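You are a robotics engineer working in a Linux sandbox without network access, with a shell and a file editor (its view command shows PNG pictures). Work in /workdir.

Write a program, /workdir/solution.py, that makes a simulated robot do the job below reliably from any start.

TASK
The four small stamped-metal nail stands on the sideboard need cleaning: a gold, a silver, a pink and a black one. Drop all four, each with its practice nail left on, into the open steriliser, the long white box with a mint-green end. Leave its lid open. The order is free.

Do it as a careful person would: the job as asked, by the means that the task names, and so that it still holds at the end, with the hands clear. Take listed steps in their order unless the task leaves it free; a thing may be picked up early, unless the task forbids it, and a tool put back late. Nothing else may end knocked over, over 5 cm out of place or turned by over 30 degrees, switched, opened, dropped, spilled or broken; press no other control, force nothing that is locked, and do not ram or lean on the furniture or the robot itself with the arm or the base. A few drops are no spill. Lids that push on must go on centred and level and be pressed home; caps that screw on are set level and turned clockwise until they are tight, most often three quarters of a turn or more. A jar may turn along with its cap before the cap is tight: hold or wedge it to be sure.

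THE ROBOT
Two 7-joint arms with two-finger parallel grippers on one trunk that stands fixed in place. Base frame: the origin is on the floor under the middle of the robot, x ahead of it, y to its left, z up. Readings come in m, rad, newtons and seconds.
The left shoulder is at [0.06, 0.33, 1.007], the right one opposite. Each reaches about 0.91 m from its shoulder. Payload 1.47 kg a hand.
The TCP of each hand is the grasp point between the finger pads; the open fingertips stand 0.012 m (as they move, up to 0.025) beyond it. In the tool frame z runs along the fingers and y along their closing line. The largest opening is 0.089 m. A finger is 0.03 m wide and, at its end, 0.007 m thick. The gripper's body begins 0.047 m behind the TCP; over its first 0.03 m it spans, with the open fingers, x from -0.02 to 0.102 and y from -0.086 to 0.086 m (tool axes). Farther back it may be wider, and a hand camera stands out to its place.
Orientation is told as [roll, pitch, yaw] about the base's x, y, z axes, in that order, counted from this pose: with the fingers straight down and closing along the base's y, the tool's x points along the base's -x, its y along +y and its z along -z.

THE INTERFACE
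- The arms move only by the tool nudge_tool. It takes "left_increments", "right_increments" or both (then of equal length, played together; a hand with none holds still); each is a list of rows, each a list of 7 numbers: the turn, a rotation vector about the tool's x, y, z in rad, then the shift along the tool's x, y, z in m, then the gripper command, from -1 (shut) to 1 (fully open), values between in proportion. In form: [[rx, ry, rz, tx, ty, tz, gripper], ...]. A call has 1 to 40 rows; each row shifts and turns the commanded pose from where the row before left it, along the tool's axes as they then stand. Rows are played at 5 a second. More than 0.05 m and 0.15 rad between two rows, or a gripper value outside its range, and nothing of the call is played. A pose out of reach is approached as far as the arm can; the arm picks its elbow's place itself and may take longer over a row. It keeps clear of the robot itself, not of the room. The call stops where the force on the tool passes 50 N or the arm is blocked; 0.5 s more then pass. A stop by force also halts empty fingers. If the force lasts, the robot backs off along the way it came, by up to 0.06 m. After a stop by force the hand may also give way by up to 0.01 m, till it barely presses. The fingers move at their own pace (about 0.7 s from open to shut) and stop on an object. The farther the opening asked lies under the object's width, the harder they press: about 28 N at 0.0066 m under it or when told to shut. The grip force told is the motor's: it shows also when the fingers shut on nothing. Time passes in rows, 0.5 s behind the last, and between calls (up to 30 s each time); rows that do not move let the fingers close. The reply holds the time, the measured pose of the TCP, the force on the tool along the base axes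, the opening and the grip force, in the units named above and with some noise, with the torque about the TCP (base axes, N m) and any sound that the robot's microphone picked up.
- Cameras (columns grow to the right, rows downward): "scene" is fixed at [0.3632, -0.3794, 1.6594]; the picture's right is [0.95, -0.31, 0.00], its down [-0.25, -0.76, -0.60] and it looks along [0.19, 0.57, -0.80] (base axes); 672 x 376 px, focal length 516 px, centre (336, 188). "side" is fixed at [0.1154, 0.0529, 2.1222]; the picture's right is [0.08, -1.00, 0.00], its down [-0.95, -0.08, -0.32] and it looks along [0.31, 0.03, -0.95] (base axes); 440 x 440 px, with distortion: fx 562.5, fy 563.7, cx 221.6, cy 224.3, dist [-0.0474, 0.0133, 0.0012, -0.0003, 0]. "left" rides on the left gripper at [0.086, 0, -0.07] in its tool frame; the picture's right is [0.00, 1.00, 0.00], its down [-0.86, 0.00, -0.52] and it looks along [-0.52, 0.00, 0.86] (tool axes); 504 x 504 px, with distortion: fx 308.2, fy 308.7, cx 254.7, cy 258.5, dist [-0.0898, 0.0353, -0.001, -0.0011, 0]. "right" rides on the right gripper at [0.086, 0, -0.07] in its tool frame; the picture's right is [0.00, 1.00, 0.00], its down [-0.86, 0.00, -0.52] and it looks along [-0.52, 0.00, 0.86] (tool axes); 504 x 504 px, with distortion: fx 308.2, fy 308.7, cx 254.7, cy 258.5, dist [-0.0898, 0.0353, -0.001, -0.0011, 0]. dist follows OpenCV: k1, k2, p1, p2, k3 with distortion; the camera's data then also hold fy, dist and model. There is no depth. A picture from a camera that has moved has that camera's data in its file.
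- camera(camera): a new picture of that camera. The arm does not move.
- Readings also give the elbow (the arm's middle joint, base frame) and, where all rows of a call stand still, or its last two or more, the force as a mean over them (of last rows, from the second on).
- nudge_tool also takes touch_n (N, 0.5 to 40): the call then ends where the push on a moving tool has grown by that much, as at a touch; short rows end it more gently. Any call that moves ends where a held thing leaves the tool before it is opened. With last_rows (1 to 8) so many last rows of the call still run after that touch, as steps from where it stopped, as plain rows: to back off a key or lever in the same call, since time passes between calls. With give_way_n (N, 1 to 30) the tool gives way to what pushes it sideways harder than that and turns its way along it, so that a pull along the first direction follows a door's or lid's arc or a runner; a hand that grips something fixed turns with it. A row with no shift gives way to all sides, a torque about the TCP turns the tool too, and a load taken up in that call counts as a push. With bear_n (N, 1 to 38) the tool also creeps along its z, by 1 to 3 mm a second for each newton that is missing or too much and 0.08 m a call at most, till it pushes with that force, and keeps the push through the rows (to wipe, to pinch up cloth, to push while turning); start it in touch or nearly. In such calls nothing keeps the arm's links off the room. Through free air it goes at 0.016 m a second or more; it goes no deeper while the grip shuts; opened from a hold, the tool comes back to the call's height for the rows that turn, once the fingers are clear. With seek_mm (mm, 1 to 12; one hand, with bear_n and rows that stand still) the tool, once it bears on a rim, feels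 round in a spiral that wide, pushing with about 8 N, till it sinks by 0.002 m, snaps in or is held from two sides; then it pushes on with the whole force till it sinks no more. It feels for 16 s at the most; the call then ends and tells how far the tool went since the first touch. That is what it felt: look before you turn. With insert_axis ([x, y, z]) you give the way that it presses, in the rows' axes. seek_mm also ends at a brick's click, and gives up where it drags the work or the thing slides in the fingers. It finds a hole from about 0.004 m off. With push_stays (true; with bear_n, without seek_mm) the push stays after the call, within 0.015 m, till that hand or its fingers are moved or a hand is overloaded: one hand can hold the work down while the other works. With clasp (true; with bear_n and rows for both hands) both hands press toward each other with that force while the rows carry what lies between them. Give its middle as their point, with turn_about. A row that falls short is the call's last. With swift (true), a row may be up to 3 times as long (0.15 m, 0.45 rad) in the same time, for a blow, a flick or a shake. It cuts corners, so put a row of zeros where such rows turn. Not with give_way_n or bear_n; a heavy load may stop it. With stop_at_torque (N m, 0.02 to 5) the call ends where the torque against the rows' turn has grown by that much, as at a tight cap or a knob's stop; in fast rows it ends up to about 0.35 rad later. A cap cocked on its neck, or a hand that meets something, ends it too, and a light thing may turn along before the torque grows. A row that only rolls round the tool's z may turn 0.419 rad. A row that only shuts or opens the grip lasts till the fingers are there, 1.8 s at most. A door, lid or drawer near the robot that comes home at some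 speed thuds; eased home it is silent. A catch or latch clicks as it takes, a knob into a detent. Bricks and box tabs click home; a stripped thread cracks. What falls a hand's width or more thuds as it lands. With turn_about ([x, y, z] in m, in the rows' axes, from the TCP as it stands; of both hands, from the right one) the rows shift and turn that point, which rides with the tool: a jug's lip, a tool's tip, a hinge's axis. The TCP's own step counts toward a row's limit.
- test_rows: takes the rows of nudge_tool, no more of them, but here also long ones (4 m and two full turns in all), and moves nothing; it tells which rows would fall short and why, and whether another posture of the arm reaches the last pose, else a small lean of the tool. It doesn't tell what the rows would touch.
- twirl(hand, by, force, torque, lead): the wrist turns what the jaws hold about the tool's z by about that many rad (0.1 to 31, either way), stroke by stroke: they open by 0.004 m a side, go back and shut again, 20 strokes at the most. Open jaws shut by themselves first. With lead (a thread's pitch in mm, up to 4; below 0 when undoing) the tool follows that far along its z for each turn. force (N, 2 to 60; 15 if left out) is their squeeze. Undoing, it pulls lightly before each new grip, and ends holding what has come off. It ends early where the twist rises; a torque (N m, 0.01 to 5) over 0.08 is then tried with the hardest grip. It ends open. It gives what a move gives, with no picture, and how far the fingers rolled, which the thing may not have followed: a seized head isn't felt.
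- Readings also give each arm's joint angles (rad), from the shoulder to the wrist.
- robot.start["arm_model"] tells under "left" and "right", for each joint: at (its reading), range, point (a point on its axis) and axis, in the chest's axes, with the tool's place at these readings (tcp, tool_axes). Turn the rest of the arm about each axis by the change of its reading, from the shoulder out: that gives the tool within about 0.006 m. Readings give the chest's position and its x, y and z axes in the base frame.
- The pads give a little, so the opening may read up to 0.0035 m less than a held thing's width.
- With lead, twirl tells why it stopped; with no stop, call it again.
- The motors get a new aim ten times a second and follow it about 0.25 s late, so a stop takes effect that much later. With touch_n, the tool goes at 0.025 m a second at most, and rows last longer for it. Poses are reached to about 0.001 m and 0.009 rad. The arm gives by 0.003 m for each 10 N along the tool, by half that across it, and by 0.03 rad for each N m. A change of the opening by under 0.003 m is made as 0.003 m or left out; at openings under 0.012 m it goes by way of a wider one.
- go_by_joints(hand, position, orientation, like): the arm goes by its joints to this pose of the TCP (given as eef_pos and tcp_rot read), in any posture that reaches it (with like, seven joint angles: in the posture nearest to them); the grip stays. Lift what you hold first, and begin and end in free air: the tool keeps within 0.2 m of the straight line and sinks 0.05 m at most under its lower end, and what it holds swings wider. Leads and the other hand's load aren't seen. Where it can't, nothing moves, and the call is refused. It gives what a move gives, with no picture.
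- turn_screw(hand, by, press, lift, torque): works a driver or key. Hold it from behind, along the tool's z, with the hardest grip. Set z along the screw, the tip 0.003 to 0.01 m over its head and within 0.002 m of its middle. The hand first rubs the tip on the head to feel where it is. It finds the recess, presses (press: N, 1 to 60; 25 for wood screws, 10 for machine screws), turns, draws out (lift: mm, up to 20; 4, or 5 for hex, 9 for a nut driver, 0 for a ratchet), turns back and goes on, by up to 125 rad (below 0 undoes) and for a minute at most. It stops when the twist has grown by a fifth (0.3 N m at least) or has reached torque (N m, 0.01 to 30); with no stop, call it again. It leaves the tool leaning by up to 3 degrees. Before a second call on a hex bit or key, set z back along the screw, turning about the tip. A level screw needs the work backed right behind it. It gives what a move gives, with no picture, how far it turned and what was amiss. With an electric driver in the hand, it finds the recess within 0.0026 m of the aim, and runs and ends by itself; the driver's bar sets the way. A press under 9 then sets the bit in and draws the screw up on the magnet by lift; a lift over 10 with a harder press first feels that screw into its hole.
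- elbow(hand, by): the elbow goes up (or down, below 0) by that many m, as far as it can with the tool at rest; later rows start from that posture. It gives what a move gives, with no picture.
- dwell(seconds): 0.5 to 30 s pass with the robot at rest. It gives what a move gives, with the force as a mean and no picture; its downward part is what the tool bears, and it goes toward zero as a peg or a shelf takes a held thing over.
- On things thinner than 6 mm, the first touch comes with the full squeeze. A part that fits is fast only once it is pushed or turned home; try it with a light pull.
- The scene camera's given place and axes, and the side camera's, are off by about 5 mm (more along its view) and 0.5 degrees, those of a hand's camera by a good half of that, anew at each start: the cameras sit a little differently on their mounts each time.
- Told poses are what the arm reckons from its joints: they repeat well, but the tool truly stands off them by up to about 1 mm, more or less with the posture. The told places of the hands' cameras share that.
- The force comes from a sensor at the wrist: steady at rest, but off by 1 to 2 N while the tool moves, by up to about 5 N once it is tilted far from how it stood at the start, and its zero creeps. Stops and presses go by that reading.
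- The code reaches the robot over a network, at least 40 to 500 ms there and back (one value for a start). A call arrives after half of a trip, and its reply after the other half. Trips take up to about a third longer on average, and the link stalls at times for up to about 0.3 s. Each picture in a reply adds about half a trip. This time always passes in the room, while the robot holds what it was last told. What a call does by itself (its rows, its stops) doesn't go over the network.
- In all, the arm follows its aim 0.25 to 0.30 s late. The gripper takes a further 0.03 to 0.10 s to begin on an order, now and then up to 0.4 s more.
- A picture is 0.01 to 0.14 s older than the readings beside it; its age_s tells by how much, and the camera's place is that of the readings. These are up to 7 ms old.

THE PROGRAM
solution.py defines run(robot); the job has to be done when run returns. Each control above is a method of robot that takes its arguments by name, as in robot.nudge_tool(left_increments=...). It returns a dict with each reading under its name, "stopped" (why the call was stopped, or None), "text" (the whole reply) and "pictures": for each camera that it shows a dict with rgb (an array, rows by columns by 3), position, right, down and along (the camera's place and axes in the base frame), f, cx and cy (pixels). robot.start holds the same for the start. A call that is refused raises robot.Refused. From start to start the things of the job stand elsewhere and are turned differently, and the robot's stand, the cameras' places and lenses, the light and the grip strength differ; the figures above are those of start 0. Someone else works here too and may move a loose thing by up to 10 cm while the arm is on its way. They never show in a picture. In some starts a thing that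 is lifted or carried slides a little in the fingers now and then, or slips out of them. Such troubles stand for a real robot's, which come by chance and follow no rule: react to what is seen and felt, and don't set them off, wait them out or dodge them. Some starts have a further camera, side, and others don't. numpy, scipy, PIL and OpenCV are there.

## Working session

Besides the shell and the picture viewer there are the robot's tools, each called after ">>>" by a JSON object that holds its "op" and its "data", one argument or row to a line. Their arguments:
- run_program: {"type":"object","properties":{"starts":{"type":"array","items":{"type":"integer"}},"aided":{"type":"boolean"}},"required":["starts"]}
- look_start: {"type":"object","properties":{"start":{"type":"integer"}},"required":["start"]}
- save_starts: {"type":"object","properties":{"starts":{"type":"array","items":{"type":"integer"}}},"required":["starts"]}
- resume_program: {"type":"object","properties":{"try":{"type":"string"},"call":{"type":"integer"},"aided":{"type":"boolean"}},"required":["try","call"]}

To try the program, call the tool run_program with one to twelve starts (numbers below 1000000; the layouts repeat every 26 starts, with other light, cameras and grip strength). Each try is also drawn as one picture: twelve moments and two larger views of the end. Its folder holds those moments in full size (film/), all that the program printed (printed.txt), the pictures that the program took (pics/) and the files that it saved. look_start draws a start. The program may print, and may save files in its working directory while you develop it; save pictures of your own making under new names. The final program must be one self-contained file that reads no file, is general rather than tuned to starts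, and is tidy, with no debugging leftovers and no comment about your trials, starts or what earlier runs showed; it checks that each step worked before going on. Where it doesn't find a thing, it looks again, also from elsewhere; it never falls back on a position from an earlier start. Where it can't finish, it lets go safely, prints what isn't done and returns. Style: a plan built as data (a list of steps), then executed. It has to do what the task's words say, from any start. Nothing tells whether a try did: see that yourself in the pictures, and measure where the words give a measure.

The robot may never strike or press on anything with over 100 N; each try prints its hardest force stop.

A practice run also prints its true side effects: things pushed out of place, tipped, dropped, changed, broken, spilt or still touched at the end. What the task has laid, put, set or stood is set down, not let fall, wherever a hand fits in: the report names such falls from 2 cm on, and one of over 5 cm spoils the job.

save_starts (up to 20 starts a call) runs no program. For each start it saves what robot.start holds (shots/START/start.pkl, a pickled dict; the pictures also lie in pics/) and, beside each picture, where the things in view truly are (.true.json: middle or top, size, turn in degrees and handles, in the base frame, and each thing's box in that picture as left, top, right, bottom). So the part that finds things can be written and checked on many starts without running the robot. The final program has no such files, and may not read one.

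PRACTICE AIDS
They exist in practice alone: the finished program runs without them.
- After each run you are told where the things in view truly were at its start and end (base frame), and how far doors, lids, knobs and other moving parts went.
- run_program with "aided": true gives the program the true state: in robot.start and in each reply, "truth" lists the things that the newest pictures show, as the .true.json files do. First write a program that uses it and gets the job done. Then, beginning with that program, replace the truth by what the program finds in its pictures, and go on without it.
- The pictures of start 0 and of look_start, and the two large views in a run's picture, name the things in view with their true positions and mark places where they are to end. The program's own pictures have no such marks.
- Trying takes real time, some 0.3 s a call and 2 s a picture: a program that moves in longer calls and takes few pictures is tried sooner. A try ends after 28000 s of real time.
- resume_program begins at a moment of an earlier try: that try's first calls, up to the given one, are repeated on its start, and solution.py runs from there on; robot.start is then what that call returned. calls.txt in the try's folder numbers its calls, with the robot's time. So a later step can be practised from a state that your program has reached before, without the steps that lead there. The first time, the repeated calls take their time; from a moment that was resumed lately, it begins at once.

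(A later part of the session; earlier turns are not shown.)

>>> {"op": "run_program", "data": {
  "starts": [20,21,22,23,24,25]
}}

```text
start 20: the program ran to its end; ended at 192 s after 94 calls; force stops 0; side effects: none; picture: runs/027_start20/film.png
truly, at the start (base frame, m): gold nail stand middle [0.44, -0.08, 0.818], turned -90.0 degrees; tool steriliser middle [0.645, 0.108, 0.834], turned -110.0 degrees; silver nail stand middle [0.44, 0.11, 0.818], turned -90.0 degrees; black nail stand middle [0.44, 0.2, 0.818], turned -90.0 degrees; pink nail stand middle [0.43, 0.02, 0.818], turned 0.0 degrees; practice nail middle [0.44, -0.08, 0.836], turned -90.0 degrees; plum polish bottle middle [0.65, 0.26, 1.334], turned -104.0 degrees; practice nail middle [0.43, 0.02, 0.836], turned 0.0 degrees; coral polish bottle middle [0.658, 0.192, 1.334], turned -95.0 degrees; disinfectant spray trigger middle [0.5, -0.369, 0.98], turned to -0.0 degrees (shut 0.0, open 20.0); practice nail middle [0.44, 0.2, 0.836], turned -90.0 degrees; steriliser start button middle [0.586, 0.012, 0.868], slid to -0.0 (shut 0.0, open 0.002); mint polish bottle middle [0.666, 0.124, 1.334], turned -86.0 degrees; cocoa polish bottle middle [0.666, -0.08, 1.334], turned -95.0 degrees; practice nail middle [0.44, 0.11, 0.836], turned -90.0 degrees; lemon polish bottle middle [0.658, -0.012, 1.334], turned -104.0 degrees
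truly, at the end (base frame, m): gold nail stand middle [0.67, 0.201, 0.83], turned -166.0 degrees; tool steriliser middle [0.645, 0.108, 0.834], turned -110.0 degrees; silver nail stand middle [0.653, 0.16, 0.83], turned -170.0 degrees; black nail stand middle [0.641, 0.116, 0.83], turned -175.0 degrees; pink nail stand middle [0.626, 0.077, 0.83], turned 2.0 degrees; disinfectant spray trigger middle [0.5, -0.369, 0.98], turned to -0.0 degrees (shut 0.0, open 20.0); steriliser start button middle [0.586, 0.012, 0.868], slid to -0.0 (shut 0.0, open 0.002); cocoa polish bottle middle [0.666, -0.08, 1.334], turned -95.0 degrees; ash polish bottle middle [0.65, -0.148, 1.334], turned -86.0 degrees; disinfectant spray middle [0.5, -0.4, 0.912], turned -90.0 degrees; sand polish bottle middle [0.658, -0.216, 1.334], turned -77.0 degrees; practice nail middle [0.626, 0.077, 0.848], turned 2.0 degrees; mint polish bottle middle [0.666, 0.124, 1.334], turned -86.0 degrees; practice nail middle [0.642, 0.116, 0.848], turned -175.0 degrees; coral polish bottle middle [0.658, 0.192, 1.334], turned -95.0 degrees; steriliser lid middle [0.723, 0.109, 0.915], turned to 105.0 degrees (shut 0.0, open 105.0)
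truly, parts that move: disinfectant spray trigger turns from 0 (shut) to 20 (open) degrees: -0 at the start, -0 to -0 on the way, -0 at the end; steriliser start button slides from 0 (shut) to 2 (open) mm: -0 at the start, -0 to -0 on the way, -0 at the end; steriliser lid turns from 0 (shut) to 105 (open) degrees: 105 at the start, 105 to 105 on the way, 105 at the end; left sideboard door turns from 0 (shut) to 108 (open) degrees: 0 at the start, 0 to 0 on the way, 0 at the end; top sideboard drawer slides from 0 (shut) to 308 (open) mm: 0 at the start, 0 to 0 on the way, 0 at the end
All four stands are in the steriliser, with their nails on.

start 21: the program ran to its end; ended at 149 s after 86 calls; force stops 0; side effects: none; picture: runs/027_start21/film.png
truly, at the start (base frame, m): gold nail stand middle [0.49, -0.08, 0.818], turned -90.0 degrees; tool steriliser middle [0.712, 0.053, 0.834], turned -80.0 degrees; silver nail stand middle [0.49, 0.11, 0.818], turned -90.0 degrees; black nail stand middle [0.49, 0.2, 0.818], turned -90.0 degrees; pink nail stand middle [0.48, 0.02, 0.818], turned 0.0 degrees; practice nail middle [0.49, 0.2, 0.836], turned -90.0 degrees; practice nail middle [0.49, -0.08, 0.836], turned -90.0 degrees; practice nail middle [0.49, 0.11, 0.836], turned -90.0 degrees; disinfectant spray trigger middle [0.55, -0.369, 0.98], turned to -0.0 degrees (shut 0.0, open 20.0); coral polish bottle middle [0.708, 0.192, 1.334], turned -95.0 degrees; practice nail middle [0.48, 0.02, 0.836], turned 0.0 degrees; mint polish bottle middle [0.716, 0.124, 1.334], turned -86.0 degrees; sky polish bottle middle [0.7, 0.056, 1.334], turned -77.0 degrees; mint brush cap middle [0.716, 0.124, 1.349], turned -86.0 degrees; ash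 polish bottle middle [0.7, -0.148, 1.334], turned -86.0 degrees; sky brush cap middle [0.7, 0.056, 1.349], turned -77.0 degrees
truly, at the end (base frame, m): gold nail stand middle [0.685, 0.143, 0.83], turned -169.0 degrees; tool steriliser middle [0.712, 0.053, 0.834], turned -80.0 degrees; silver nail stand middle [0.702, 0.058, 0.83], turned -170.0 degrees; black nail stand middle [0.713, 0.016, 0.83], turned -170.0 degrees; pink nail stand middle [0.696, 0.102, 0.83], turned 10.0 degrees; disinfectant spray trigger middle [0.55, -0.369, 0.98], turned to -0.0 degrees (shut 0.0, open 20.0); lemon polish bottle middle [0.708, -0.012, 1.334], turned -104.0 degrees; ash polish bottle middle [0.7, -0.148, 1.334], turned -86.0 degrees; cocoa polish bottle middle [0.716, -0.08, 1.334], turned -95.0 degrees; sky polish bottle middle [0.7, 0.056, 1.334], turned -77.0 degrees; lemon brush cap middle [0.708, -0.012, 1.349], turned -104.0 degrees; steriliser start button middle [0.71, -0.06, 0.868], slid to -0.0 (shut 0.0, open 0.002); ash brush cap middle [0.7, -0.148, 1.349], turned -86.0 degrees; disinfectant spray middle [0.55, -0.4, 0.912], turned -90.0 degrees; sky brush cap middle [0.7, 0.056, 1.349], turned -77.0 degrees; sand polish bottle middle [0.708, -0.216, 1.334], turned -77.0 degrees
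truly, parts that move: disinfectant spray trigger turns from 0 (shut) to 20 (open) degrees: -0 at the start, -0 to -0 on the way, -0 at the end; steriliser start button slides from 0 (shut) to 2 (open) mm: -0 at the start, -0 to -0 on the way, -0 at the end; steriliser lid turns from 0 (shut) to 105 (open) degrees: 105 at the start, 105 to 105 on the way, 105 at the end; left sideboard door turns from 0 (shut) to 108 (open) degrees: 0 at the start, 0 to 0 on the way, 0 at the end; top sideboard drawer slides from 0 (shut) to 308 (open) mm: 0 at the start, 0 to 0 on the way, 0 at the end
All four stands are in the steriliser, with their nails on.

start 22: the program ran to its end; ended at 187 s after 87 calls; force stops 0; side effects: none; picture: runs/027_start22/film.png
truly, at the start (base frame, m): gold nail stand middle [0.44, -0.03, 0.818], turned -90.0 degrees; tool steriliser middle [0.69, 0.122, 0.834], turned -79.0 degrees; silver nail stand middle [0.44, 0.16, 0.818], turned -90.0 degrees; black nail stand middle [0.44, 0.25, 0.818], turned -90.0 degrees; pink nail stand middle [0.43, 0.07, 0.818], turned 0.0 degrees; practice nail middle [0.44, 0.25, 0.836], turned -90.0 degrees; practice nail middle [0.44, -0.03, 0.836], turned -90.0 degrees; practice nail middle [0.44, 0.16, 0.836], turned -90.0 degrees; practice nail middle [0.43, 0.07, 0.836], turned 0.0 degrees; disinfectant spray trigger middle [0.5, -0.319, 0.98], turned to -0.0 degrees (shut 0.0, open 20.0); ash polish bottle middle [0.65, -0.098, 1.334], turned -86.0 degrees; cocoa polish bottle middle [0.666, -0.03, 1.334], turned -95.0 degrees; plum polish bottle middle [0.65, 0.31, 1.334], turned -104.0 degrees; lemon polish bottle middle [0.658, 0.038, 1.334], turned -104.0 degrees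; sand polish bottle middle [0.658, -0.166, 1.334], turned -77.0 degrees; coral polish bottle middle [0.658, 0.242, 1.334], turned -95.0 degrees
truly, at the end (base frame, m): gold nail stand middle [0.665, 0.207, 0.83], turned -166.0 degrees; tool steriliser middle [0.69, 0.122, 0.834], turned -79.0 degrees; silver nail stand middle [0.675, 0.17, 0.83], turned -169.0 degrees; black nail stand middle [0.682, 0.126, 0.83], turned -170.0 degrees; pink nail stand middle [0.689, 0.085, 0.83], turned 11.0 degrees; disinfectant spray trigger middle [0.5, -0.319, 0.98], turned to -0.0 degrees (shut 0.0, open 20.0); ash polish bottle middle [0.65, -0.098, 1.334], turned -86.0 degrees; cocoa polish bottle middle [0.666, -0.03, 1.334], turned -95.0 degrees; lemon polish bottle middle [0.658, 0.038, 1.334], turned -104.0 degrees; sand polish bottle middle [0.658, -0.166, 1.334], turned -77.0 degrees; ash brush cap middle [0.65, -0.098, 1.349], turned -86.0 degrees; sky polish bottle middle [0.65, 0.106, 1.334], turned -77.0 degrees; cocoa brush cap middle [0.666, -0.03, 1.349], turned -95.0 degrees; disinfectant spray middle [0.5, -0.35, 0.912], turned -90.0 degrees; lemon brush cap middle [0.658, 0.038, 1.349], turned -104.0 degrees; sand brush cap middle [0.658, -0.166, 1.349], turned -77.0 degrees
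truly, parts that move: disinfectant spray trigger turns from 0 (shut) to 20 (open) degrees: -0 at the start, -0 to -0 on the way, -0 at the end; steriliser start button slides from 0 (shut) to 2 (open) mm: -0 at the start, -0 to -0 on the way, -0 at the end; steriliser lid turns from 0 (shut) to 105 (open) degrees: 105 at the start, 105 to 105 on the way, 105 at the end; left sideboard door turns from 0 (shut) to 108 (open) degrees: 0 at the start, 0 to 0 on the way, 0 at the end; top sideboard drawer slides from 0 (shut) to 308 (open) mm: 0 at the start, 0 to 0 on the way, 0 at the end
All four stands are in the steriliser, with their nails on.

start 23: the program ran to its end; ended at 190 s after 95 calls; force stops 0; side effects: none; picture: runs/027_start23/film.png
truly, at the start (base frame, m): gold nail stand middle [0.49, 0.02, 0.818], turned -90.0 degrees; tool steriliser middle [0.666, 0.087, 0.834], turned -3.0 degrees; silver nail stand middle [0.49, 0.21, 0.818], turned -90.0 degrees; black nail stand middle [0.49, 0.3, 0.818], turned -90.0 degrees; pink nail stand middle [0.48, 0.12, 0.818], turned 0.0 degrees; disinfectant spray trigger middle [0.55, -0.269, 0.98], turned to -0.0 degrees (shut 0.0, open 20.0); practice nail middle [0.49, 0.02, 0.836], turned -90.0 degrees; ash polish bottle middle [0.7, -0.048, 1.334], turned -86.0 degrees; sand polish bottle middle [0.708, -0.116, 1.334], turned -77.0 degrees; cocoa polish bottle middle [0.716, 0.02, 1.334], turned -95.0 degrees; disinfectant spray middle [0.55, -0.3, 0.912], turned -90.0 degrees; ash brush cap middle [0.7, -0.048, 1.349], turned -86.0 degrees; sand brush cap middle [0.708, -0.116, 1.349], turned -77.0 degrees; practice nail middle [0.48, 0.12, 0.836], turned 0.0 degrees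; lemon polish bottle middle [0.708, 0.088, 1.334], turned -104.0 degrees; steriliser lid middle [0.643, 0.162, 0.915], turned to 105.0 degrees (shut 0.0, open 105.0)
truly, at the end (base frame, m): gold nail stand middle [0.617, 0.084, 0.83], turned -151.0 degrees; tool steriliser middle [0.666, 0.087, 0.834], turned -3.0 degrees; silver nail stand middle [0.66, 0.08, 0.83], turned 177.0 degrees; black nail stand middle [0.708, 0.078, 0.83], turned -93.0 degrees; pink nail stand middle [0.572, 0.086, 0.83], turned 86.0 degrees; disinfectant spray trigger middle [0.55, -0.269, 0.98], turned to -0.0 degrees (shut 0.0, open 20.0); practice nail middle [0.572, 0.086, 0.848], turned 86.0 degrees; ash polish bottle middle [0.7, -0.048, 1.334], turned -86.0 degrees; practice nail middle [0.617, 0.084, 0.848], turned -151.0 degrees; sand polish bottle middle [0.708, -0.116, 1.334], turned -77.0 degrees; disinfectant spray middle [0.55, -0.3, 0.912], turned -90.0 degrees; steriliser lid middle [0.643, 0.162, 0.915], turned to 105.0 degrees (shut 0.0, open 105.0); cocoa polish bottle middle [0.716, 0.02, 1.334], turned -95.0 degrees; ash brush cap middle [0.7, -0.048, 1.349], turned -86.0 degrees; lemon polish bottle middle [0.708, 0.088, 1.334], turned -104.0 degrees; practice nail middle [0.66, 0.08, 0.848], turned 177.0 degrees
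truly, parts that move: disinfectant spray trigger turns from 0 (shut) to 20 (open) degrees: -0 at the start, -0 to -0 on the way, -0 at the end; steriliser lid turns from 0 (shut) to 105 (open) degrees: 105 at the start, 105 to 105 on the way, 105 at the end; steriliser start button slides from 0 (shut) to 2 (open) mm: -0 at the start, -0 to -0 on the way, -0 at the end; top sideboard drawer slides from 0 (shut) to 308 (open) mm: 0 at the start, 0 to 0 on the way, 0 at the end; left sideboard door turns from 0 (shut) to 108 (open) degrees: 0 at the start, 0 to 0 on the way, 0 at the end
All four stands are in the steriliser, with their nails on.

start 24: the program ran to its end; ended at 160 s after 88 calls; force stops 0; side effects: none; picture: runs/027_start24/film.png
truly, at the start (base frame, m): gold nail stand middle [0.39, -0.08, 0.818], turned -90.0 degrees; tool steriliser middle [0.599, -0.028, 0.834], turned -46.0 degrees; silver nail stand middle [0.39, 0.11, 0.818], turned -90.0 degrees; black nail stand middle [0.39, 0.2, 0.818], turned -90.0 degrees; pink nail stand middle [0.38, 0.02, 0.818], turned 0.0 degrees; practice nail middle [0.39, -0.08, 0.836], turned -90.0 degrees; disinfectant spray trigger middle [0.45, -0.369, 0.98], turned to -0.0 degrees (shut 0.0, open 20.0); practice nail middle [0.38, 0.02, 0.836], turned 0.0 degrees; ash polish bottle middle [0.6, -0.148, 1.334], turned -86.0 degrees; sky polish bottle middle [0.6, 0.056, 1.334], turned -77.0 degrees; sand polish bottle middle [0.608, -0.216, 1.334], turned -77.0 degrees; practice nail middle [0.39, 0.2, 0.836], turned -90.0 degrees; practice nail middle [0.39, 0.11, 0.836], turned -90.0 degrees; steriliser lid middle [0.632, 0.043, 0.915], turned to 105.0 degrees (shut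 0.0, open 105.0); steriliser start button middle [0.661, -0.122, 0.868], slid to -0.0 (shut 0.0, open 0.002); disinfectant spray middle [0.45, -0.4, 0.912], turned -90.0 degrees
truly, at the end (base frame, m): gold nail stand middle [0.529, 0.034, 0.83], turned -136.0 degrees; tool steriliser middle [0.599, -0.028, 0.834], turned -46.0 degrees; silver nail stand middle [0.558, 0.004, 0.83], turned -136.0 degrees; black nail stand middle [0.589, -0.029, 0.83], turned -136.0 degrees; pink nail stand middle [0.623, -0.061, 0.83], turned 44.0 degrees; disinfectant spray trigger middle [0.45, -0.369, 0.98], turned to -0.0 degrees (shut 0.0, open 20.0); ash polish bottle middle [0.6, -0.148, 1.334], turned -86.0 degrees; sky polish bottle middle [0.6, 0.056, 1.334], turned -77.0 degrees; practice nail middle [0.529, 0.034, 0.848], turned -136.0 degrees; practice nail middle [0.558, 0.004, 0.848], turned -136.0 degrees; steriliser lid middle [0.632, 0.043, 0.915], turned to 105.0 degrees (shut 0.0, open 105.0); practice nail middle [0.589, -0.029, 0.848], turned -136.0 degrees; sand polish bottle middle [0.608, -0.216, 1.334], turned -77.0 degrees; disinfectant spray middle [0.45, -0.4, 0.912], turned -90.0 degrees; practice nail middle [0.623, -0.061, 0.848], turned 44.0 degrees; steriliser start button middle [0.661, -0.122, 0.868], slid to -0.0 (shut 0.0, open 0.002)
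truly, parts that move: disinfectant spray trigger turns from 0 (shut) to 20 (open) degrees: -0 at the start, -0 to -0 on the way, -0 at the end; steriliser lid turns from 0 (shut) to 105 (open) degrees: 105 at the start, 105 to 105 on the way, 105 at the end; steriliser start button slides from 0 (shut) to 2 (open) mm: -0 at the start, -0 to -0 on the way, -0 at the end; left sideboard door turns from 0 (shut) to 108 (open) degrees: 0 at the start, 0 to 0 on the way, 0 at the end; top sideboard drawer slides from 0 (shut) to 308 (open) mm: 0 at the start, 0 to 0 on the way, 0 at the end
All four stands are in the steriliser, with their nails on.

start 25: the program ran to its end; ended at 150 s after 87 calls; force stops 0; side effects: none; picture: runs/027_start25/film.png
truly, at the start (base frame, m): gold nail stand middle [0.44, -0.03, 0.818], turned -90.0 degrees; tool steriliser middle [0.649, 0.088, 0.834], turned -80.0 degrees; silver nail stand middle [0.44, 0.16, 0.818], turned -90.0 degrees; black nail stand middle [0.44, 0.25, 0.818], turned -90.0 degrees; pink nail stand middle [0.43, 0.07, 0.818], turned 0.0 degrees; practice nail middle [0.44, 0.25, 0.836], turned -90.0 degrees; practice nail middle [0.44, -0.03, 0.836], turned -90.0 degrees; coral polish bottle middle [0.658, 0.242, 1.334], turned -95.0 degrees; practice nail middle [0.43, 0.07, 0.836], turned 0.0 degrees; disinfectant spray trigger middle [0.5, -0.319, 0.98], turned to -0.0 degrees (shut 0.0, open 20.0); ash polish bottle middle [0.65, -0.098, 1.334], turned -86.0 degrees; coral brush cap middle [0.658, 0.242, 1.349], turned -95.0 degrees; practice nail middle [0.44, 0.16, 0.836], turned -90.0 degrees; mint polish bottle middle [0.666, 0.174, 1.334], turned -86.0 degrees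; cocoa polish bottle middle [0.666, -0.03, 1.334], turned -95.0 degrees; lemon polish bottle middle [0.658, 0.038, 1.334], turned -104.0 degrees
truly, at the end (base frame, m): gold nail stand middle [0.627, 0.175, 0.83], turned -170.0 degrees; tool steriliser middle [0.649, 0.088, 0.834], turned -80.0 degrees; silver nail stand middle [0.633, 0.137, 0.83], turned -170.0 degrees; black nail stand middle [0.641, 0.093, 0.83], turned -170.0 degrees; pink nail stand middle [0.649, 0.054, 0.83], turned 9.0 degrees; disinfectant spray trigger middle [0.5, -0.319, 0.98], turned to -0.0 degrees (shut 0.0, open 20.0); ash polish bottle middle [0.65, -0.098, 1.334], turned -86.0 degrees; cocoa polish bottle middle [0.666, -0.03, 1.334], turned -95.0 degrees; lemon polish bottle middle [0.658, 0.038, 1.334], turned -104.0 degrees; sand polish bottle middle [0.658, -0.166, 1.334], turned -77.0 degrees; ash brush cap middle [0.65, -0.098, 1.349], turned -86.0 degrees; steriliser start button middle [0.646, -0.025, 0.868], slid to -0.0 (shut 0.0, open 0.002); sky polish bottle middle [0.65, 0.106, 1.334], turned -77.0 degrees; cocoa brush cap middle [0.666, -0.03, 1.349], turned -95.0 degrees; disinfectant spray middle [0.5, -0.35, 0.912], turned -90.0 degrees; lemon brush cap middle [0.658, 0.038, 1.349], turned -104.0 degrees
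truly, parts that move: disinfectant spray trigger turns from 0 (shut) to 20 (open) degrees: -0 at the start, -0 to -0 on the way, -0 at the end; steriliser lid turns from 0 (shut) to 105 (open) degrees: 105 at the start, 105 to 105 on the way, 105 at the end; steriliser start button slides from 0 (shut) to 2 (open) mm: -0 at the start, -0 to -0 on the way, -0 at the end; left sideboard door turns from 0 (shut) to 108 (open) degrees: 0 at the start, 0 to 0 on the way, 0 at the end; top sideboard drawer slides from 0 (shut) to 308 (open) mm: 0 at the start, 0 to 0 on the way, 0 at the end
All four stands are in the steriliser, with their nails on.
```

```bash
cd /workdir && cat > dev_end.py <<'E'
import sys,glob,cv2,numpy as np
tiles=[]
for run in sorted(r for p in sys.argv[1:] for r in glob.glob('runs/'+p)):
    f=sorted(glob.glob(run+'/pics/*left*.png'))[-1]
    im=cv2.imread(f)[60:330,72:432]; im=cv2.resize(im,None,fx=1.3,fy=1.3,interpolation=cv2.INTER_CUBIC)
    cv2.putText(im,run[5:]+' '+f.split('/')[-1],(4,16),0,0.5,(0,0,255),1); tiles.append(im)
while len(tiles)%3: tiles.append(0*tiles[0])
cv2.imwrite('view/a.png',np.vstack([np.hstack(tiles[i:i+3]) for i in range(0,len(tiles),3)]))
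E
python dev_end.py '027_*'; ls runs/027_start20/pics | tail -3
```

```text
115_left.png
117_left.json
117_left.png
```

View /workdir/view/a.png

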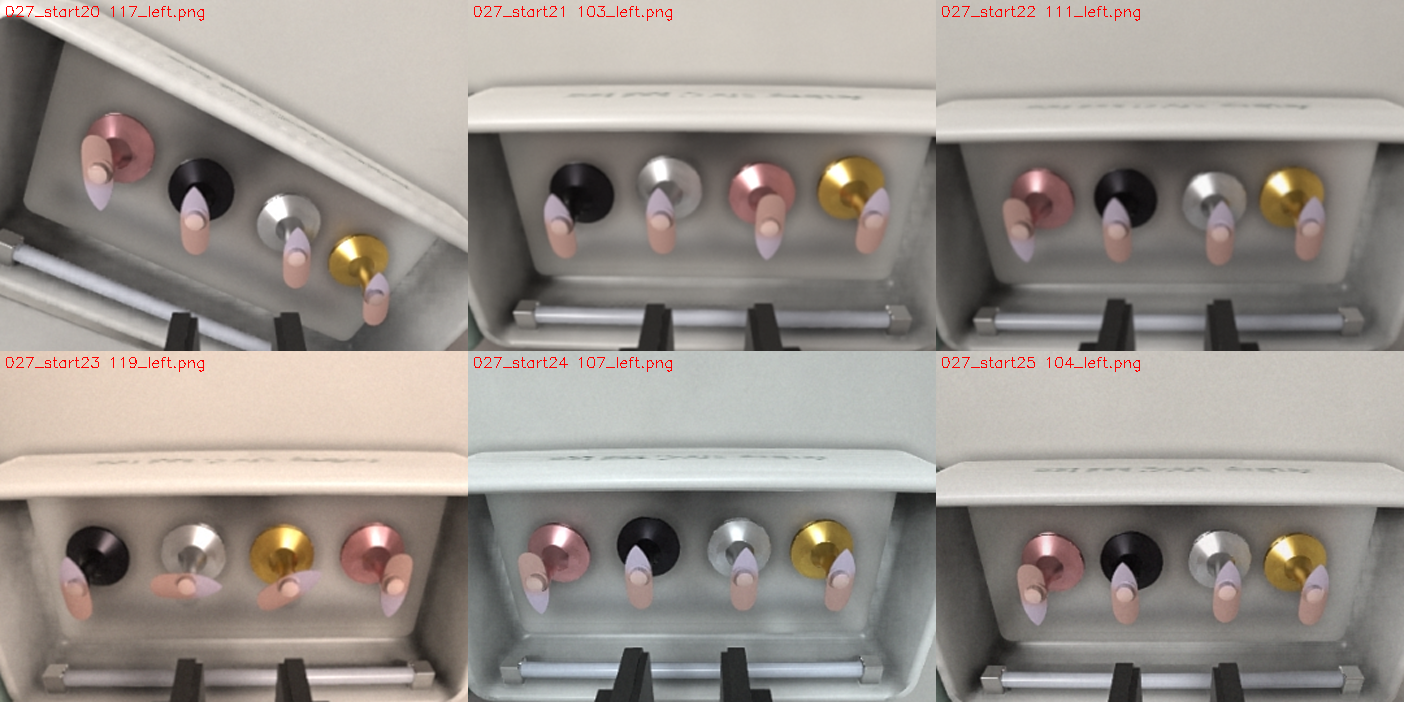

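>>> {"op": "run_program", "data": {
  "starts": [103,268,1234,5001,77777,424242,9150,31416]
}}

```text
start 103: the program ran to its end; ended at 166 s after 92 calls; force stops 0; side effects: none; picture: runs/028_start103/film.png
truly, at the start (base frame, m): gold nail stand middle [0.44, -0.03, 0.818], turned -90.0 degrees; tool steriliser middle [0.649, 0.088, 0.834], turned -80.0 degrees; silver nail stand middle [0.44, 0.16, 0.818], turned -90.0 degrees; black nail stand middle [0.44, 0.25, 0.818], turned -90.0 degrees; pink nail stand middle [0.43, 0.07, 0.818], turned 0.0 degrees; practice nail middle [0.44, -0.03, 0.836], turned -90.0 degrees; practice nail middle [0.44, 0.16, 0.836], turned -90.0 degrees; practice nail middle [0.44, 0.25, 0.836], turned -90.0 degrees; disinfectant spray trigger middle [0.5, -0.319, 0.98], turned to -0.0 degrees (shut 0.0, open 20.0); practice nail middle [0.43, 0.07, 0.836], turned 0.0 degrees; steriliser start button middle [0.646, -0.025, 0.868], slid to -0.0 (shut 0.0, open 0.002); disinfectant spray middle [0.5, -0.35, 0.912], turned -90.0 degrees; steriliser lid middle [0.716, 0.128, 0.915], turned to 105.0 degrees (shut 0.0, open 105.0)
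truly, at the end (base frame, m): gold nail stand middle [0.626, 0.173, 0.83], turned -170.0 degrees; tool steriliser middle [0.649, 0.088, 0.834], turned -80.0 degrees; silver nail stand middle [0.632, 0.136, 0.83], turned -170.0 degrees; black nail stand middle [0.64, 0.091, 0.83], turned -170.0 degrees; pink nail stand middle [0.658, 0.056, 0.83], turned 10.0 degrees; disinfectant spray trigger middle [0.5, -0.319, 0.98], turned to -0.0 degrees (shut 0.0, open 20.0); steriliser start button middle [0.646, -0.025, 0.868], slid to -0.0 (shut 0.0, open 0.002); disinfectant spray middle [0.5, -0.35, 0.912], turned -90.0 degrees; practice nail middle [0.658, 0.056, 0.848], turned 10.0 degrees; practice nail middle [0.64, 0.091, 0.848], turned -170.0 degrees; practice nail middle [0.632, 0.136, 0.848], turned -170.0 degrees; steriliser lid middle [0.716, 0.128, 0.915], turned to 105.0 degrees (shut 0.0, open 105.0); practice nail middle [0.626, 0.173, 0.848], turned -170.0 degrees; sponge middle [0.47, -0.48, 0.816]
truly, parts that move: disinfectant spray trigger turns from 0 (shut) to 20 (open) degrees: -0 at the start, -0 to -0 on the way, -0 at the end; steriliser start button slides from 0 (shut) to 2 (open) mm: -0 at the start, -0 to -0 on the way, -0 at the end; steriliser lid turns from 0 (shut) to 105 (open) degrees: 105 at the start, 105 to 105 on the way, 105 at the end; left sideboard door turns from 0 (shut) to 108 (open) degrees: 0 at the start, 0 to 0 on the way, 0 at the end; top sideboard drawer slides from 0 (shut) to 308 (open) mm: 0 at the start, 0 to 0 on the way, 0 at the end
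All four stands are in the steriliser, with their nails on.

start 268: the program ran to its end; ended at 169 s after 94 calls; force stops 0; side effects: none; picture: runs/028_start268/film.png
truly, at the start (base frame, m): gold nail stand middle [0.49, 0.02, 0.818], turned -90.0 degrees; tool steriliser middle [0.698, 0.192, 0.834], turned -76.0 degrees; silver nail stand middle [0.49, 0.21, 0.818], turned -90.0 degrees; black nail stand middle [0.49, 0.3, 0.818], turned -90.0 degrees; pink nail stand middle [0.48, 0.12, 0.818], turned 0.0 degrees; practice nail middle [0.49, 0.3, 0.836], turned -90.0 degrees; practice nail middle [0.49, 0.21, 0.836], turned -90.0 degrees; ash polish bottle middle [0.7, -0.048, 1.334], turned -86.0 degrees; cocoa polish bottle middle [0.716, 0.02, 1.334], turned -95.0 degrees; ash brush cap middle [0.7, -0.048, 1.349], turned -86.0 degrees; lemon polish bottle middle [0.708, 0.088, 1.334], turned -104.0 degrees; sand polish bottle middle [0.708, -0.116, 1.334], turned -77.0 degrees; practice nail middle [0.49, 0.02, 0.836], turned -90.0 degrees; disinfectant spray trigger middle [0.55, -0.269, 0.98], turned to -0.0 degrees (shut 0.0, open 20.0); cocoa brush cap middle [0.716, 0.02, 1.349], turned -95.0 degrees; practice nail middle [0.48, 0.12, 0.836], turned 0.0 degrees
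truly, at the end (base frame, m): gold nail stand middle [0.698, 0.155, 0.83], turned -167.0 degrees; tool steriliser middle [0.698, 0.192, 0.834], turned -76.0 degrees; silver nail stand middle [0.679, 0.238, 0.83], turned -163.0 degrees; black nail stand middle [0.688, 0.195, 0.83], turned -166.0 degrees; pink nail stand middle [0.668, 0.276, 0.83], turned 21.0 degrees; disinfectant spray trigger middle [0.55, -0.269, 0.98], turned to -0.0 degrees (shut 0.0, open 20.0); ash polish bottle middle [0.7, -0.048, 1.334], turned -86.0 degrees; sand polish bottle middle [0.708, -0.116, 1.334], turned -77.0 degrees; disinfectant spray middle [0.55, -0.3, 0.912], turned -90.0 degrees; cocoa polish bottle middle [0.716, 0.02, 1.334], turned -95.0 degrees; ash brush cap middle [0.7, -0.048, 1.349], turned -86.0 degrees; lemon polish bottle middle [0.708, 0.088, 1.334], turned -104.0 degrees; sand brush cap middle [0.708, -0.116, 1.349], turned -77.0 degrees; cocoa brush cap middle [0.716, 0.02, 1.349], turned -95.0 degrees; steriliser start button middle [0.703, 0.08, 0.868], slid to -0.0 (shut 0.0, open 0.002); sponge middle [0.52, -0.43, 0.816]
truly, parts that move: disinfectant spray trigger turns from 0 (shut) to 20 (open) degrees: -0 at the start, -0 to -0 on the way, -0 at the end; steriliser lid turns from 0 (shut) to 105 (open) degrees: 105 at the start, 105 to 105 on the way, 105 at the end; steriliser start button slides from 0 (shut) to 2 (open) mm: -0 at the start, -0 to -0 on the way, -0 at the end; top sideboard drawer slides from 0 (shut) to 308 (open) mm: 0 at the start, 0 to 0 on the way, 0 at the end; left sideboard door turns from 0 (shut) to 108 (open) degrees: 0 at the start, 0 to 0 on the way, 0 at the end
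All four stands are in the steriliser, with their nails on.

start 1234: the program ran to its end; ended at 172 s after 92 calls; force stops 0; side effects: none; picture: runs/028_start1234/film.png
truly, at the start (base frame, m): gold nail stand middle [0.44, -0.08, 0.818], turned -90.0 degrees; tool steriliser middle [0.63, 0.096, 0.834], turned -110.0 degrees; silver nail stand middle [0.44, 0.11, 0.818], turned -90.0 degrees; black nail stand middle [0.44, 0.2, 0.818], turned -90.0 degrees; pink nail stand middle [0.43, 0.02, 0.818], turned 0.0 degrees; practice nail middle [0.44, 0.2, 0.836], turned -90.0 degrees; practice nail middle [0.44, -0.08, 0.836], turned -90.0 degrees; practice nail middle [0.43, 0.02, 0.836], turned 0.0 degrees; practice nail middle [0.44, 0.11, 0.836], turned -90.0 degrees; steriliser start button middle [0.571, 0.0, 0.868], slid to -0.0 (shut 0.0, open 0.002); disinfectant spray trigger middle [0.5, -0.369, 0.98], turned to -0.0 degrees (shut 0.0, open 20.0); ash polish bottle middle [0.65, -0.148, 1.334], turned -86.0 degrees; cocoa polish bottle middle [0.666, -0.08, 1.334], turned -95.0 degrees; lemon polish bottle middle [0.658, -0.012, 1.334], turned -104.0 degrees; plum polish bottle middle [0.65, 0.26, 1.334], turned -104.0 degrees; sky polish bottle middle [0.65, 0.056, 1.334], turned -77.0 degrees
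truly, at the end (base frame, m): gold nail stand middle [0.656, 0.188, 0.83], turned -167.0 degrees; tool steriliser middle [0.63, 0.096, 0.834], turned -110.0 degrees; silver nail stand middle [0.639, 0.146, 0.83], turned -172.0 degrees; black nail stand middle [0.625, 0.103, 0.83], turned -176.0 degrees; pink nail stand middle [0.611, 0.064, 0.83], turned 0.0 degrees; disinfectant spray trigger middle [0.5, -0.369, 0.98], turned to -0.0 degrees (shut 0.0, open 20.0); steriliser start button middle [0.571, 0.0, 0.868], slid to -0.0 (shut 0.0, open 0.002); lemon polish bottle middle [0.658, -0.012, 1.334], turned -104.0 degrees; cocoa polish bottle middle [0.666, -0.08, 1.334], turned -95.0 degrees; ash polish bottle middle [0.65, -0.148, 1.334], turned -86.0 degrees; sky polish bottle middle [0.65, 0.056, 1.334], turned -77.0 degrees; lemon brush cap middle [0.658, -0.012, 1.349], turned -104.0 degrees; practice nail middle [0.611, 0.064, 0.848], turned 0.0 degrees; cocoa brush cap middle [0.666, -0.08, 1.349], turned -95.0 degrees; ash brush cap middle [0.65, -0.148, 1.349], turned -86.0 degrees; sky brush cap middle [0.65, 0.056, 1.349], turned -77.0 degrees
truly, parts that move: steriliser start button slides from 0 (shut) to 2 (open) mm: -0 at the start, -0 to -0 on the way, -0 at the end; disinfectant spray trigger turns from 0 (shut) to 20 (open) degrees: -0 at the start, -0 to -0 on the way, -0 at the end; steriliser lid turns from 0 (shut) to 105 (open) degrees: 105 at the start, 105 to 105 on the way, 105 at the end; left sideboard door turns from 0 (shut) to 108 (open) degrees: 0 at the start, 0 to 0 on the way, 0 at the end; top sideboard drawer slides from 0 (shut) to 308 (open) mm: 0 at the start, 0 to 0 on the way, 0 at the end
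All four stands are in the steriliser, with their nails on.

start 5001: the program ran to its end; ended at 163 s after 90 calls; force stops 0; side effects: none; picture: runs/028_start5001/film.png
truly, at the start (base frame, m): gold nail stand middle [0.44, -0.03, 0.818], turned -90.0 degrees; tool steriliser middle [0.597, 0.077, 0.834], turned -103.0 degrees; silver nail stand middle [0.44, 0.16, 0.818], turned -90.0 degrees; black nail stand middle [0.44, 0.25, 0.818], turned -90.0 degrees; pink nail stand middle [0.43, 0.07, 0.818], turned 0.0 degrees; practice nail middle [0.44, -0.03, 0.836], turned -90.0 degrees; disinfectant spray trigger middle [0.5, -0.319, 0.98], turned to -0.0 degrees (shut 0.0, open 20.0); steriliser start button middle [0.551, -0.026, 0.868], slid to -0.0 (shut 0.0, open 0.002); practice nail middle [0.43, 0.07, 0.836], turned 0.0 degrees; practice nail middle [0.44, 0.25, 0.836], turned -90.0 degrees; disinfectant spray middle [0.5, -0.35, 0.912], turned -90.0 degrees; practice nail middle [0.44, 0.16, 0.836], turned -90.0 degrees; steriliser lid middle [0.674, 0.088, 0.915], turned to 105.0 degrees (shut 0.0, open 105.0); tool steriliser cord middle [0.703, -0.15, 0.816]; tool steriliser plug middle [0.788, -0.2, 0.92], turned -90.0 degrees
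truly, at the end (base frame, m): gold nail stand middle [0.608, 0.171, 0.83], turned -170.0 degrees; tool steriliser middle [0.597, 0.077, 0.834], turned -103.0 degrees; silver nail stand middle [0.601, 0.128, 0.83], turned -175.0 degrees; black nail stand middle [0.591, 0.086, 0.83], turned -179.0 degrees; pink nail stand middle [0.582, 0.044, 0.83], turned -3.0 degrees; steriliser start button middle [0.551, -0.026, 0.868], slid to -0.0 (shut 0.0, open 0.002); disinfectant spray trigger middle [0.5, -0.319, 0.98], turned to -0.0 degrees (shut 0.0, open 20.0); practice nail middle [0.582, 0.044, 0.848], turned -3.0 degrees; practice nail middle [0.591, 0.086, 0.848], turned -179.0 degrees; disinfectant spray middle [0.5, -0.35, 0.912], turned -90.0 degrees; steriliser lid middle [0.674, 0.088, 0.915], turned to 105.0 degrees (shut 0.0, open 105.0); practice nail middle [0.601, 0.128, 0.848], turned -175.0 degrees; practice nail middle [0.608, 0.171, 0.848], turned -170.0 degrees; sponge middle [0.47, -0.48, 0.816]; tool steriliser cord middle [0.703, -0.15, 0.816]
truly, parts that move: disinfectant spray trigger turns from 0 (shut) to 20 (open) degrees: -0 at the start, -0 to -0 on the way, -0 at the end; steriliser start button slides from 0 (shut) to 2 (open) mm: -0 at the start, -0 to -0 on the way, -0 at the end; steriliser lid turns from 0 (shut) to 105 (open) degrees: 105 at the start, 105 to 105 on the way, 105 at the end; left sideboard door turns from 0 (shut) to 108 (open) degrees: 0 at the start, 0 to 0 on the way, 0 at the end; top sideboard drawer slides from 0 (shut) to 308 (open) mm: 0 at the start, 0 to 0 on the way, 0 at the end
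All four stands are in the steriliser, with their nails on.

start 77777: the program ran to its end; ended at 198 s after 97 calls; force stops 0; side effects: none; picture: runs/028_start77777/film.png
truly, at the start (base frame, m): gold nail stand middle [0.39, -0.03, 0.818], turned -90.0 degrees; tool steriliser middle [0.614, 0.135, 0.834], turned -81.0 degrees; silver nail stand middle [0.39, 0.16, 0.818], turned -90.0 degrees; black nail stand middle [0.39, 0.25, 0.818], turned -90.0 degrees; pink nail stand middle [0.38, 0.07, 0.818], turned 0.0 degrees; coral polish bottle middle [0.608, 0.242, 1.334], turned -95.0 degrees; practice nail middle [0.39, -0.03, 0.836], turned -90.0 degrees; mint polish bottle middle [0.616, 0.174, 1.334], turned -86.0 degrees; practice nail middle [0.38, 0.07, 0.836], turned 0.0 degrees; practice nail middle [0.39, 0.25, 0.836], turned -90.0 degrees; ash polish bottle middle [0.6, -0.098, 1.334], turned -86.0 degrees; sky polish bottle middle [0.6, 0.106, 1.334], turned -77.0 degrees; cocoa polish bottle middle [0.616, -0.03, 1.334], turned -95.0 degrees; disinfectant spray trigger middle [0.45, -0.319, 0.98], turned to -0.0 degrees (shut 0.0, open 20.0); practice nail middle [0.39, 0.16, 0.836], turned -90.0 degrees; ash brush cap middle [0.6, -0.098, 1.349], turned -86.0 degrees
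truly, at the end (base frame, m): gold nail stand middle [0.581, 0.22, 0.83], turned -167.0 degrees; tool steriliser middle [0.614, 0.135, 0.834], turned -81.0 degrees; silver nail stand middle [0.599, 0.185, 0.83], turned -169.0 degrees; black nail stand middle [0.606, 0.139, 0.83], turned -171.0 degrees; pink nail stand middle [0.613, 0.099, 0.83], turned 8.0 degrees; disinfectant spray trigger middle [0.45, -0.319, 0.98], turned to -0.0 degrees (shut 0.0, open 20.0); ash polish bottle middle [0.6, -0.098, 1.334], turned -86.0 degrees; cocoa polish bottle middle [0.616, -0.03, 1.334], turned -95.0 degrees; sand polish bottle middle [0.608, -0.166, 1.334], turned -77.0 degrees; ash brush cap middle [0.6, -0.098, 1.349], turned -86.0 degrees; sky polish bottle middle [0.6, 0.106, 1.334], turned -77.0 degrees; disinfectant spray middle [0.45, -0.35, 0.912], turned -90.0 degrees; steriliser start button middle [0.609, 0.022, 0.868], slid to -0.0 (shut 0.0, open 0.002); sand brush cap middle [0.608, -0.166, 1.349], turned -77.0 degrees; mint polish bottle middle [0.616, 0.174, 1.334], turned -86.0 degrees; practice nail middle [0.613, 0.099, 0.848], turned 8.0 degrees
truly, parts that move: disinfectant spray trigger turns from 0 (shut) to 20 (open) degrees: -0 at the start, -0 to -0 on the way, -0 at the end; steriliser lid turns from 0 (shut) to 105 (open) degrees: 105 at the start, 105 to 105 on the way, 105 at the end; steriliser start button slides from 0 (shut) to 2 (open) mm: -0 at the start, -0 to -0 on the way, -0 at the end; left sideboard door turns from 0 (shut) to 108 (open) degrees: 0 at the start, 0 to 0 on the way, 0 at the end
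All four stands are in the steriliser, with their nails on.

start 424242: the program ran to its end; ended at 168 s after 87 calls; force stops 0; side effects: none; picture: runs/028_start424242/film.png
truly, at the start (base frame, m): gold nail stand middle [0.49, -0.03, 0.818], turned -90.0 degrees; tool steriliser middle [0.677, 0.038, 0.834], turned -50.0 degrees; silver nail stand middle [0.49, 0.16, 0.818], turned -90.0 degrees; black nail stand middle [0.49, 0.25, 0.818], turned -90.0 degrees; pink nail stand middle [0.48, 0.07, 0.818], turned 0.0 degrees; practice nail middle [0.49, 0.25, 0.836], turned -90.0 degrees; practice nail middle [0.49, 0.16, 0.836], turned -90.0 degrees; ash polish bottle middle [0.7, -0.098, 1.334], turned -86.0 degrees; disinfectant spray trigger middle [0.55, -0.319, 0.98], turned to -0.0 degrees (shut 0.0, open 20.0); practice nail middle [0.49, -0.03, 0.836], turned -90.0 degrees; sand polish bottle middle [0.708, -0.166, 1.334], turned -77.0 degrees; lemon polish bottle middle [0.708, 0.038, 1.334], turned -104.0 degrees; practice nail middle [0.48, 0.07, 0.836], turned 0.0 degrees; steriliser lid middle [0.714, 0.107, 0.915], turned to 105.0 degrees (shut 0.0, open 105.0); disinfectant spray middle [0.55, -0.35, 0.912], turned -90.0 degrees
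truly, at the end (base frame, m): gold nail stand middle [0.608, 0.104, 0.83], turned -138.0 degrees; tool steriliser middle [0.677, 0.038, 0.834], turned -50.0 degrees; silver nail stand middle [0.667, 0.039, 0.83], turned -139.0 degrees; black nail stand middle [0.693, 0.006, 0.83], turned -140.0 degrees; pink nail stand middle [0.639, 0.074, 0.83], turned 41.0 degrees; disinfectant spray trigger middle [0.55, -0.319, 0.98], turned to -0.0 degrees (shut 0.0, open 20.0); ash polish bottle middle [0.7, -0.098, 1.334], turned -86.0 degrees; practice nail middle [0.608, 0.104, 0.848], turned -138.0 degrees; lemon polish bottle middle [0.708, 0.038, 1.334], turned -104.0 degrees; practice nail middle [0.639, 0.074, 0.848], turned 41.0 degrees; sand polish bottle middle [0.708, -0.166, 1.334], turned -77.0 degrees; practice nail middle [0.667, 0.039, 0.848], turned -139.0 degrees; disinfectant spray middle [0.55, -0.35, 0.912], turned -90.0 degrees; practice nail middle [0.693, 0.006, 0.848], turned -140.0 degrees; steriliser lid middle [0.714, 0.107, 0.915], turned to 105.0 degrees (shut 0.0, open 105.0); steriliser start button middle [0.732, -0.06, 0.868], slid to -0.0 (shut 0.0, open 0.002)
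truly, parts that move: disinfectant spray trigger turns from 0 (shut) to 20 (open) degrees: -0 at the start, -0 to -0 on the way, -0 at the end; steriliser lid turns from 0 (shut) to 105 (open) degrees: 105 at the start, 105 to 105 on the way, 105 at the end; steriliser start button slides from 0 (shut) to 2 (open) mm: -0 at the start, -0 to -0 on the way, -0 at the end; left sideboard door turns from 0 (shut) to 108 (open) degrees: 0 at the start, 0 to 0 on the way, 0 at the end; top sideboard drawer slides from 0 (shut) to 308 (open) mm: 0 at the start, 0 to 0 on the way, 0 at the end
All four stands are in the steriliser, with their nails on.

start 9150: the program ran to its end; ended at 182 s after 89 calls; force stops 0; side effects: none; picture: runs/028_start9150/film.png
truly, at the start (base frame, m): gold nail stand middle [0.39, -0.08, 0.818], turned -90.0 degrees; tool steriliser middle [0.599, -0.028, 0.834], turned -46.0 degrees; silver nail stand middle [0.39, 0.11, 0.818], turned -90.0 degrees; black nail stand middle [0.39, 0.2, 0.818], turned -90.0 degrees; pink nail stand middle [0.38, 0.02, 0.818], turned 0.0 degrees; ash polish bottle middle [0.6, -0.148, 1.334], turned -86.0 degrees; sand polish bottle middle [0.608, -0.216, 1.334], turned -77.0 degrees; cocoa polish bottle middle [0.616, -0.08, 1.334], turned -95.0 degrees; practice nail middle [0.39, 0.2, 0.836], turned -90.0 degrees; disinfectant spray trigger middle [0.45, -0.369, 0.98], turned to -0.0 degrees (shut 0.0, open 20.0); practice nail middle [0.39, 0.11, 0.836], turned -90.0 degrees; lemon polish bottle middle [0.608, -0.012, 1.334], turned -104.0 degrees; cocoa brush cap middle [0.616, -0.08, 1.349], turned -95.0 degrees; practice nail middle [0.39, -0.08, 0.836], turned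 -90.0 degrees; practice nail middle [0.38, 0.02, 0.836], turned 0.0 degrees; steriliser lid middle [0.632, 0.043, 0.915], turned to 105.0 degrees (shut 0.0, open 105.0)
truly, at the end (base frame, m): gold nail stand middle [0.527, 0.032, 0.83], turned -136.0 degrees; tool steriliser middle [0.599, -0.028, 0.834], turned -46.0 degrees; silver nail stand middle [0.558, 0.002, 0.83], turned -136.0 degrees; black nail stand middle [0.59, -0.028, 0.83], turned -136.0 degrees; pink nail stand middle [0.623, -0.061, 0.83], turned 45.0 degrees; disinfectant spray trigger middle [0.45, -0.369, 0.98], turned to -0.0 degrees (shut 0.0, open 20.0); lemon polish bottle middle [0.608, -0.012, 1.334], turned -104.0 degrees; cocoa polish bottle middle [0.616, -0.08, 1.334], turned -95.0 degrees; ash polish bottle middle [0.6, -0.148, 1.334], turned -86.0 degrees; practice nail middle [0.527, 0.032, 0.848], turned -136.0 degrees; practice nail middle [0.558, 0.002, 0.848], turned -136.0 degrees; steriliser lid middle [0.632, 0.043, 0.915], turned to 105.0 degrees (shut 0.0, open 105.0); cocoa brush cap middle [0.616, -0.08, 1.349], turned -95.0 degrees; practice nail middle [0.59, -0.028, 0.848], turned -136.0 degrees; sand polish bottle middle [0.608, -0.216, 1.334], turned -77.0 degrees; disinfectant spray middle [0.45, -0.4, 0.912], turned -90.0 degrees
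truly, parts that move: disinfectant spray trigger turns from 0 (shut) to 20 (open) degrees: -0 at the start, -0 to -0 on the way, -0 at the end; steriliser lid turns from 0 (shut) to 105 (open) degrees: 105 at the start, 105 to 105 on the way, 105 at the end; steriliser start button slides from 0 (shut) to 2 (open) mm: -0 at the start, -0 to -0 on the way, -0 at the end; left sideboard door turns from 0 (shut) to 108 (open) degrees: 0 at the start, 0 to 0 on the way, 0 at the end; top sideboard drawer slides from 0 (shut) to 308 (open) mm: 0 at the start, 0 to 0 on the way, 0 at the end
All four stands are in the steriliser, with their nails on.

start 31416: the program ran to its end; ended at 169 s after 90 calls; force stops 0; side effects: none; picture: runs/028_start31416/film.png
truly, at the start (base frame, m): gold nail stand middle [0.49, 0.02, 0.818], turned -90.0 degrees; tool steriliser middle [0.698, 0.192, 0.834], turned -76.0 degrees; silver nail stand middle [0.49, 0.21, 0.818], turned -90.0 degrees; black nail stand middle [0.49, 0.3, 0.818], turned -90.0 degrees; pink nail stand middle [0.48, 0.12, 0.818], turned 0.0 degrees; practice nail middle [0.49, 0.3, 0.836], turned -90.0 degrees; practice nail middle [0.49, 0.21, 0.836], turned -90.0 degrees; practice nail middle [0.48, 0.12, 0.836], turned 0.0 degrees; practice nail middle [0.49, 0.02, 0.836], turned -90.0 degrees; disinfectant spray trigger middle [0.55, -0.269, 0.98], turned to -0.0 degrees (shut 0.0, open 20.0); sky polish bottle middle [0.7, 0.156, 1.334], turned -77.0 degrees; ash polish bottle middle [0.7, -0.048, 1.334], turned -86.0 degrees; disinfectant spray middle [0.55, -0.3, 0.912], turned -90.0 degrees; steriliser lid middle [0.762, 0.237, 0.915], turned to 105.0 degrees (shut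 0.0, open 105.0); sand polish bottle middle [0.708, -0.116, 1.334], turned -77.0 degrees; cocoa polish bottle middle [0.716, 0.02, 1.334], turned -95.0 degrees
truly, at the end (base frame, m): gold nail stand middle [0.667, 0.275, 0.83], turned -159.0 degrees; tool steriliser middle [0.698, 0.192, 0.834], turned -76.0 degrees; silver nail stand middle [0.678, 0.24, 0.83], turned -162.0 degrees; black nail stand middle [0.689, 0.196, 0.83], turned -166.0 degrees; pink nail stand middle [0.7, 0.156, 0.83], turned 13.0 degrees; disinfectant spray trigger middle [0.55, -0.269, 0.98], turned to -0.0 degrees (shut 0.0, open 20.0); ash polish bottle middle [0.7, -0.048, 1.334], turned -86.0 degrees; sand polish bottle middle [0.708, -0.116, 1.334], turned -77.0 degrees; disinfectant spray middle [0.55, -0.3, 0.912], turned -90.0 degrees; cocoa polish bottle middle [0.716, 0.02, 1.334], turned -95.0 degrees; ash brush cap middle [0.7, -0.048, 1.349], turned -86.0 degrees; steriliser start button middle [0.703, 0.08, 0.868], slid to -0.0 (shut 0.0, open 0.002); sky polish bottle middle [0.7, 0.156, 1.334], turned -77.0 degrees; sponge middle [0.52, -0.43, 0.816]
truly, parts that move: disinfectant spray trigger turns from 0 (shut) to 20 (open) degrees: -0 at the start, -0 to -0 on the way, -0 at the end; steriliser lid turns from 0 (shut) to 105 (open) degrees: 105 at the start, 105 to 105 on the way, 105 at the end; steriliser start button slides from 0 (shut) to 2 (open) mm: -0 at the start, -0 to -0 on the way, -0 at the end; top sideboard drawer slides from 0 (shut) to 308 (open) mm: 0 at the start, 0 to 0 on the way, 0 at the end; left sideboard door turns from 0 (shut) to 108 (open) degrees: 0 at the start, 0 to 0 on the way, 0 at the end
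All four stands are in the steriliser, with their nails on.
```

```bash
cd /workdir && python dev_end.py '028_*'; ls runs/028_start268; head -20 runs/028_start268/calls.txt; cmp solution.py final_v1.py && echo same
```

```text
calls.txt
film
film.png
pics
printed.txt
solution.py
1 3.2 s nudge_tool
2 4.6 s nudge_tool
3 7.8 s nudge_tool
4 13.0 s go_by_joints
5 14.4 s nudge_tool
6 14.5 s camera
7 16.6 s nudge_tool
8 18.0 s nudge_tool
9 18.1 s camera
10 21.2 s nudge_tool
11 24.2 s nudge_tool
12 24.3 s camera
13 26.5 s nudge_tool
14 26.6 s camera
15 28.6 s nudge_tool
16 30.9 s nudge_tool
17 32.7 s nudge_tool
18 34.7 s nudge_tool
19 37.9 s nudge_tool
20 38.0 s camera
same
```

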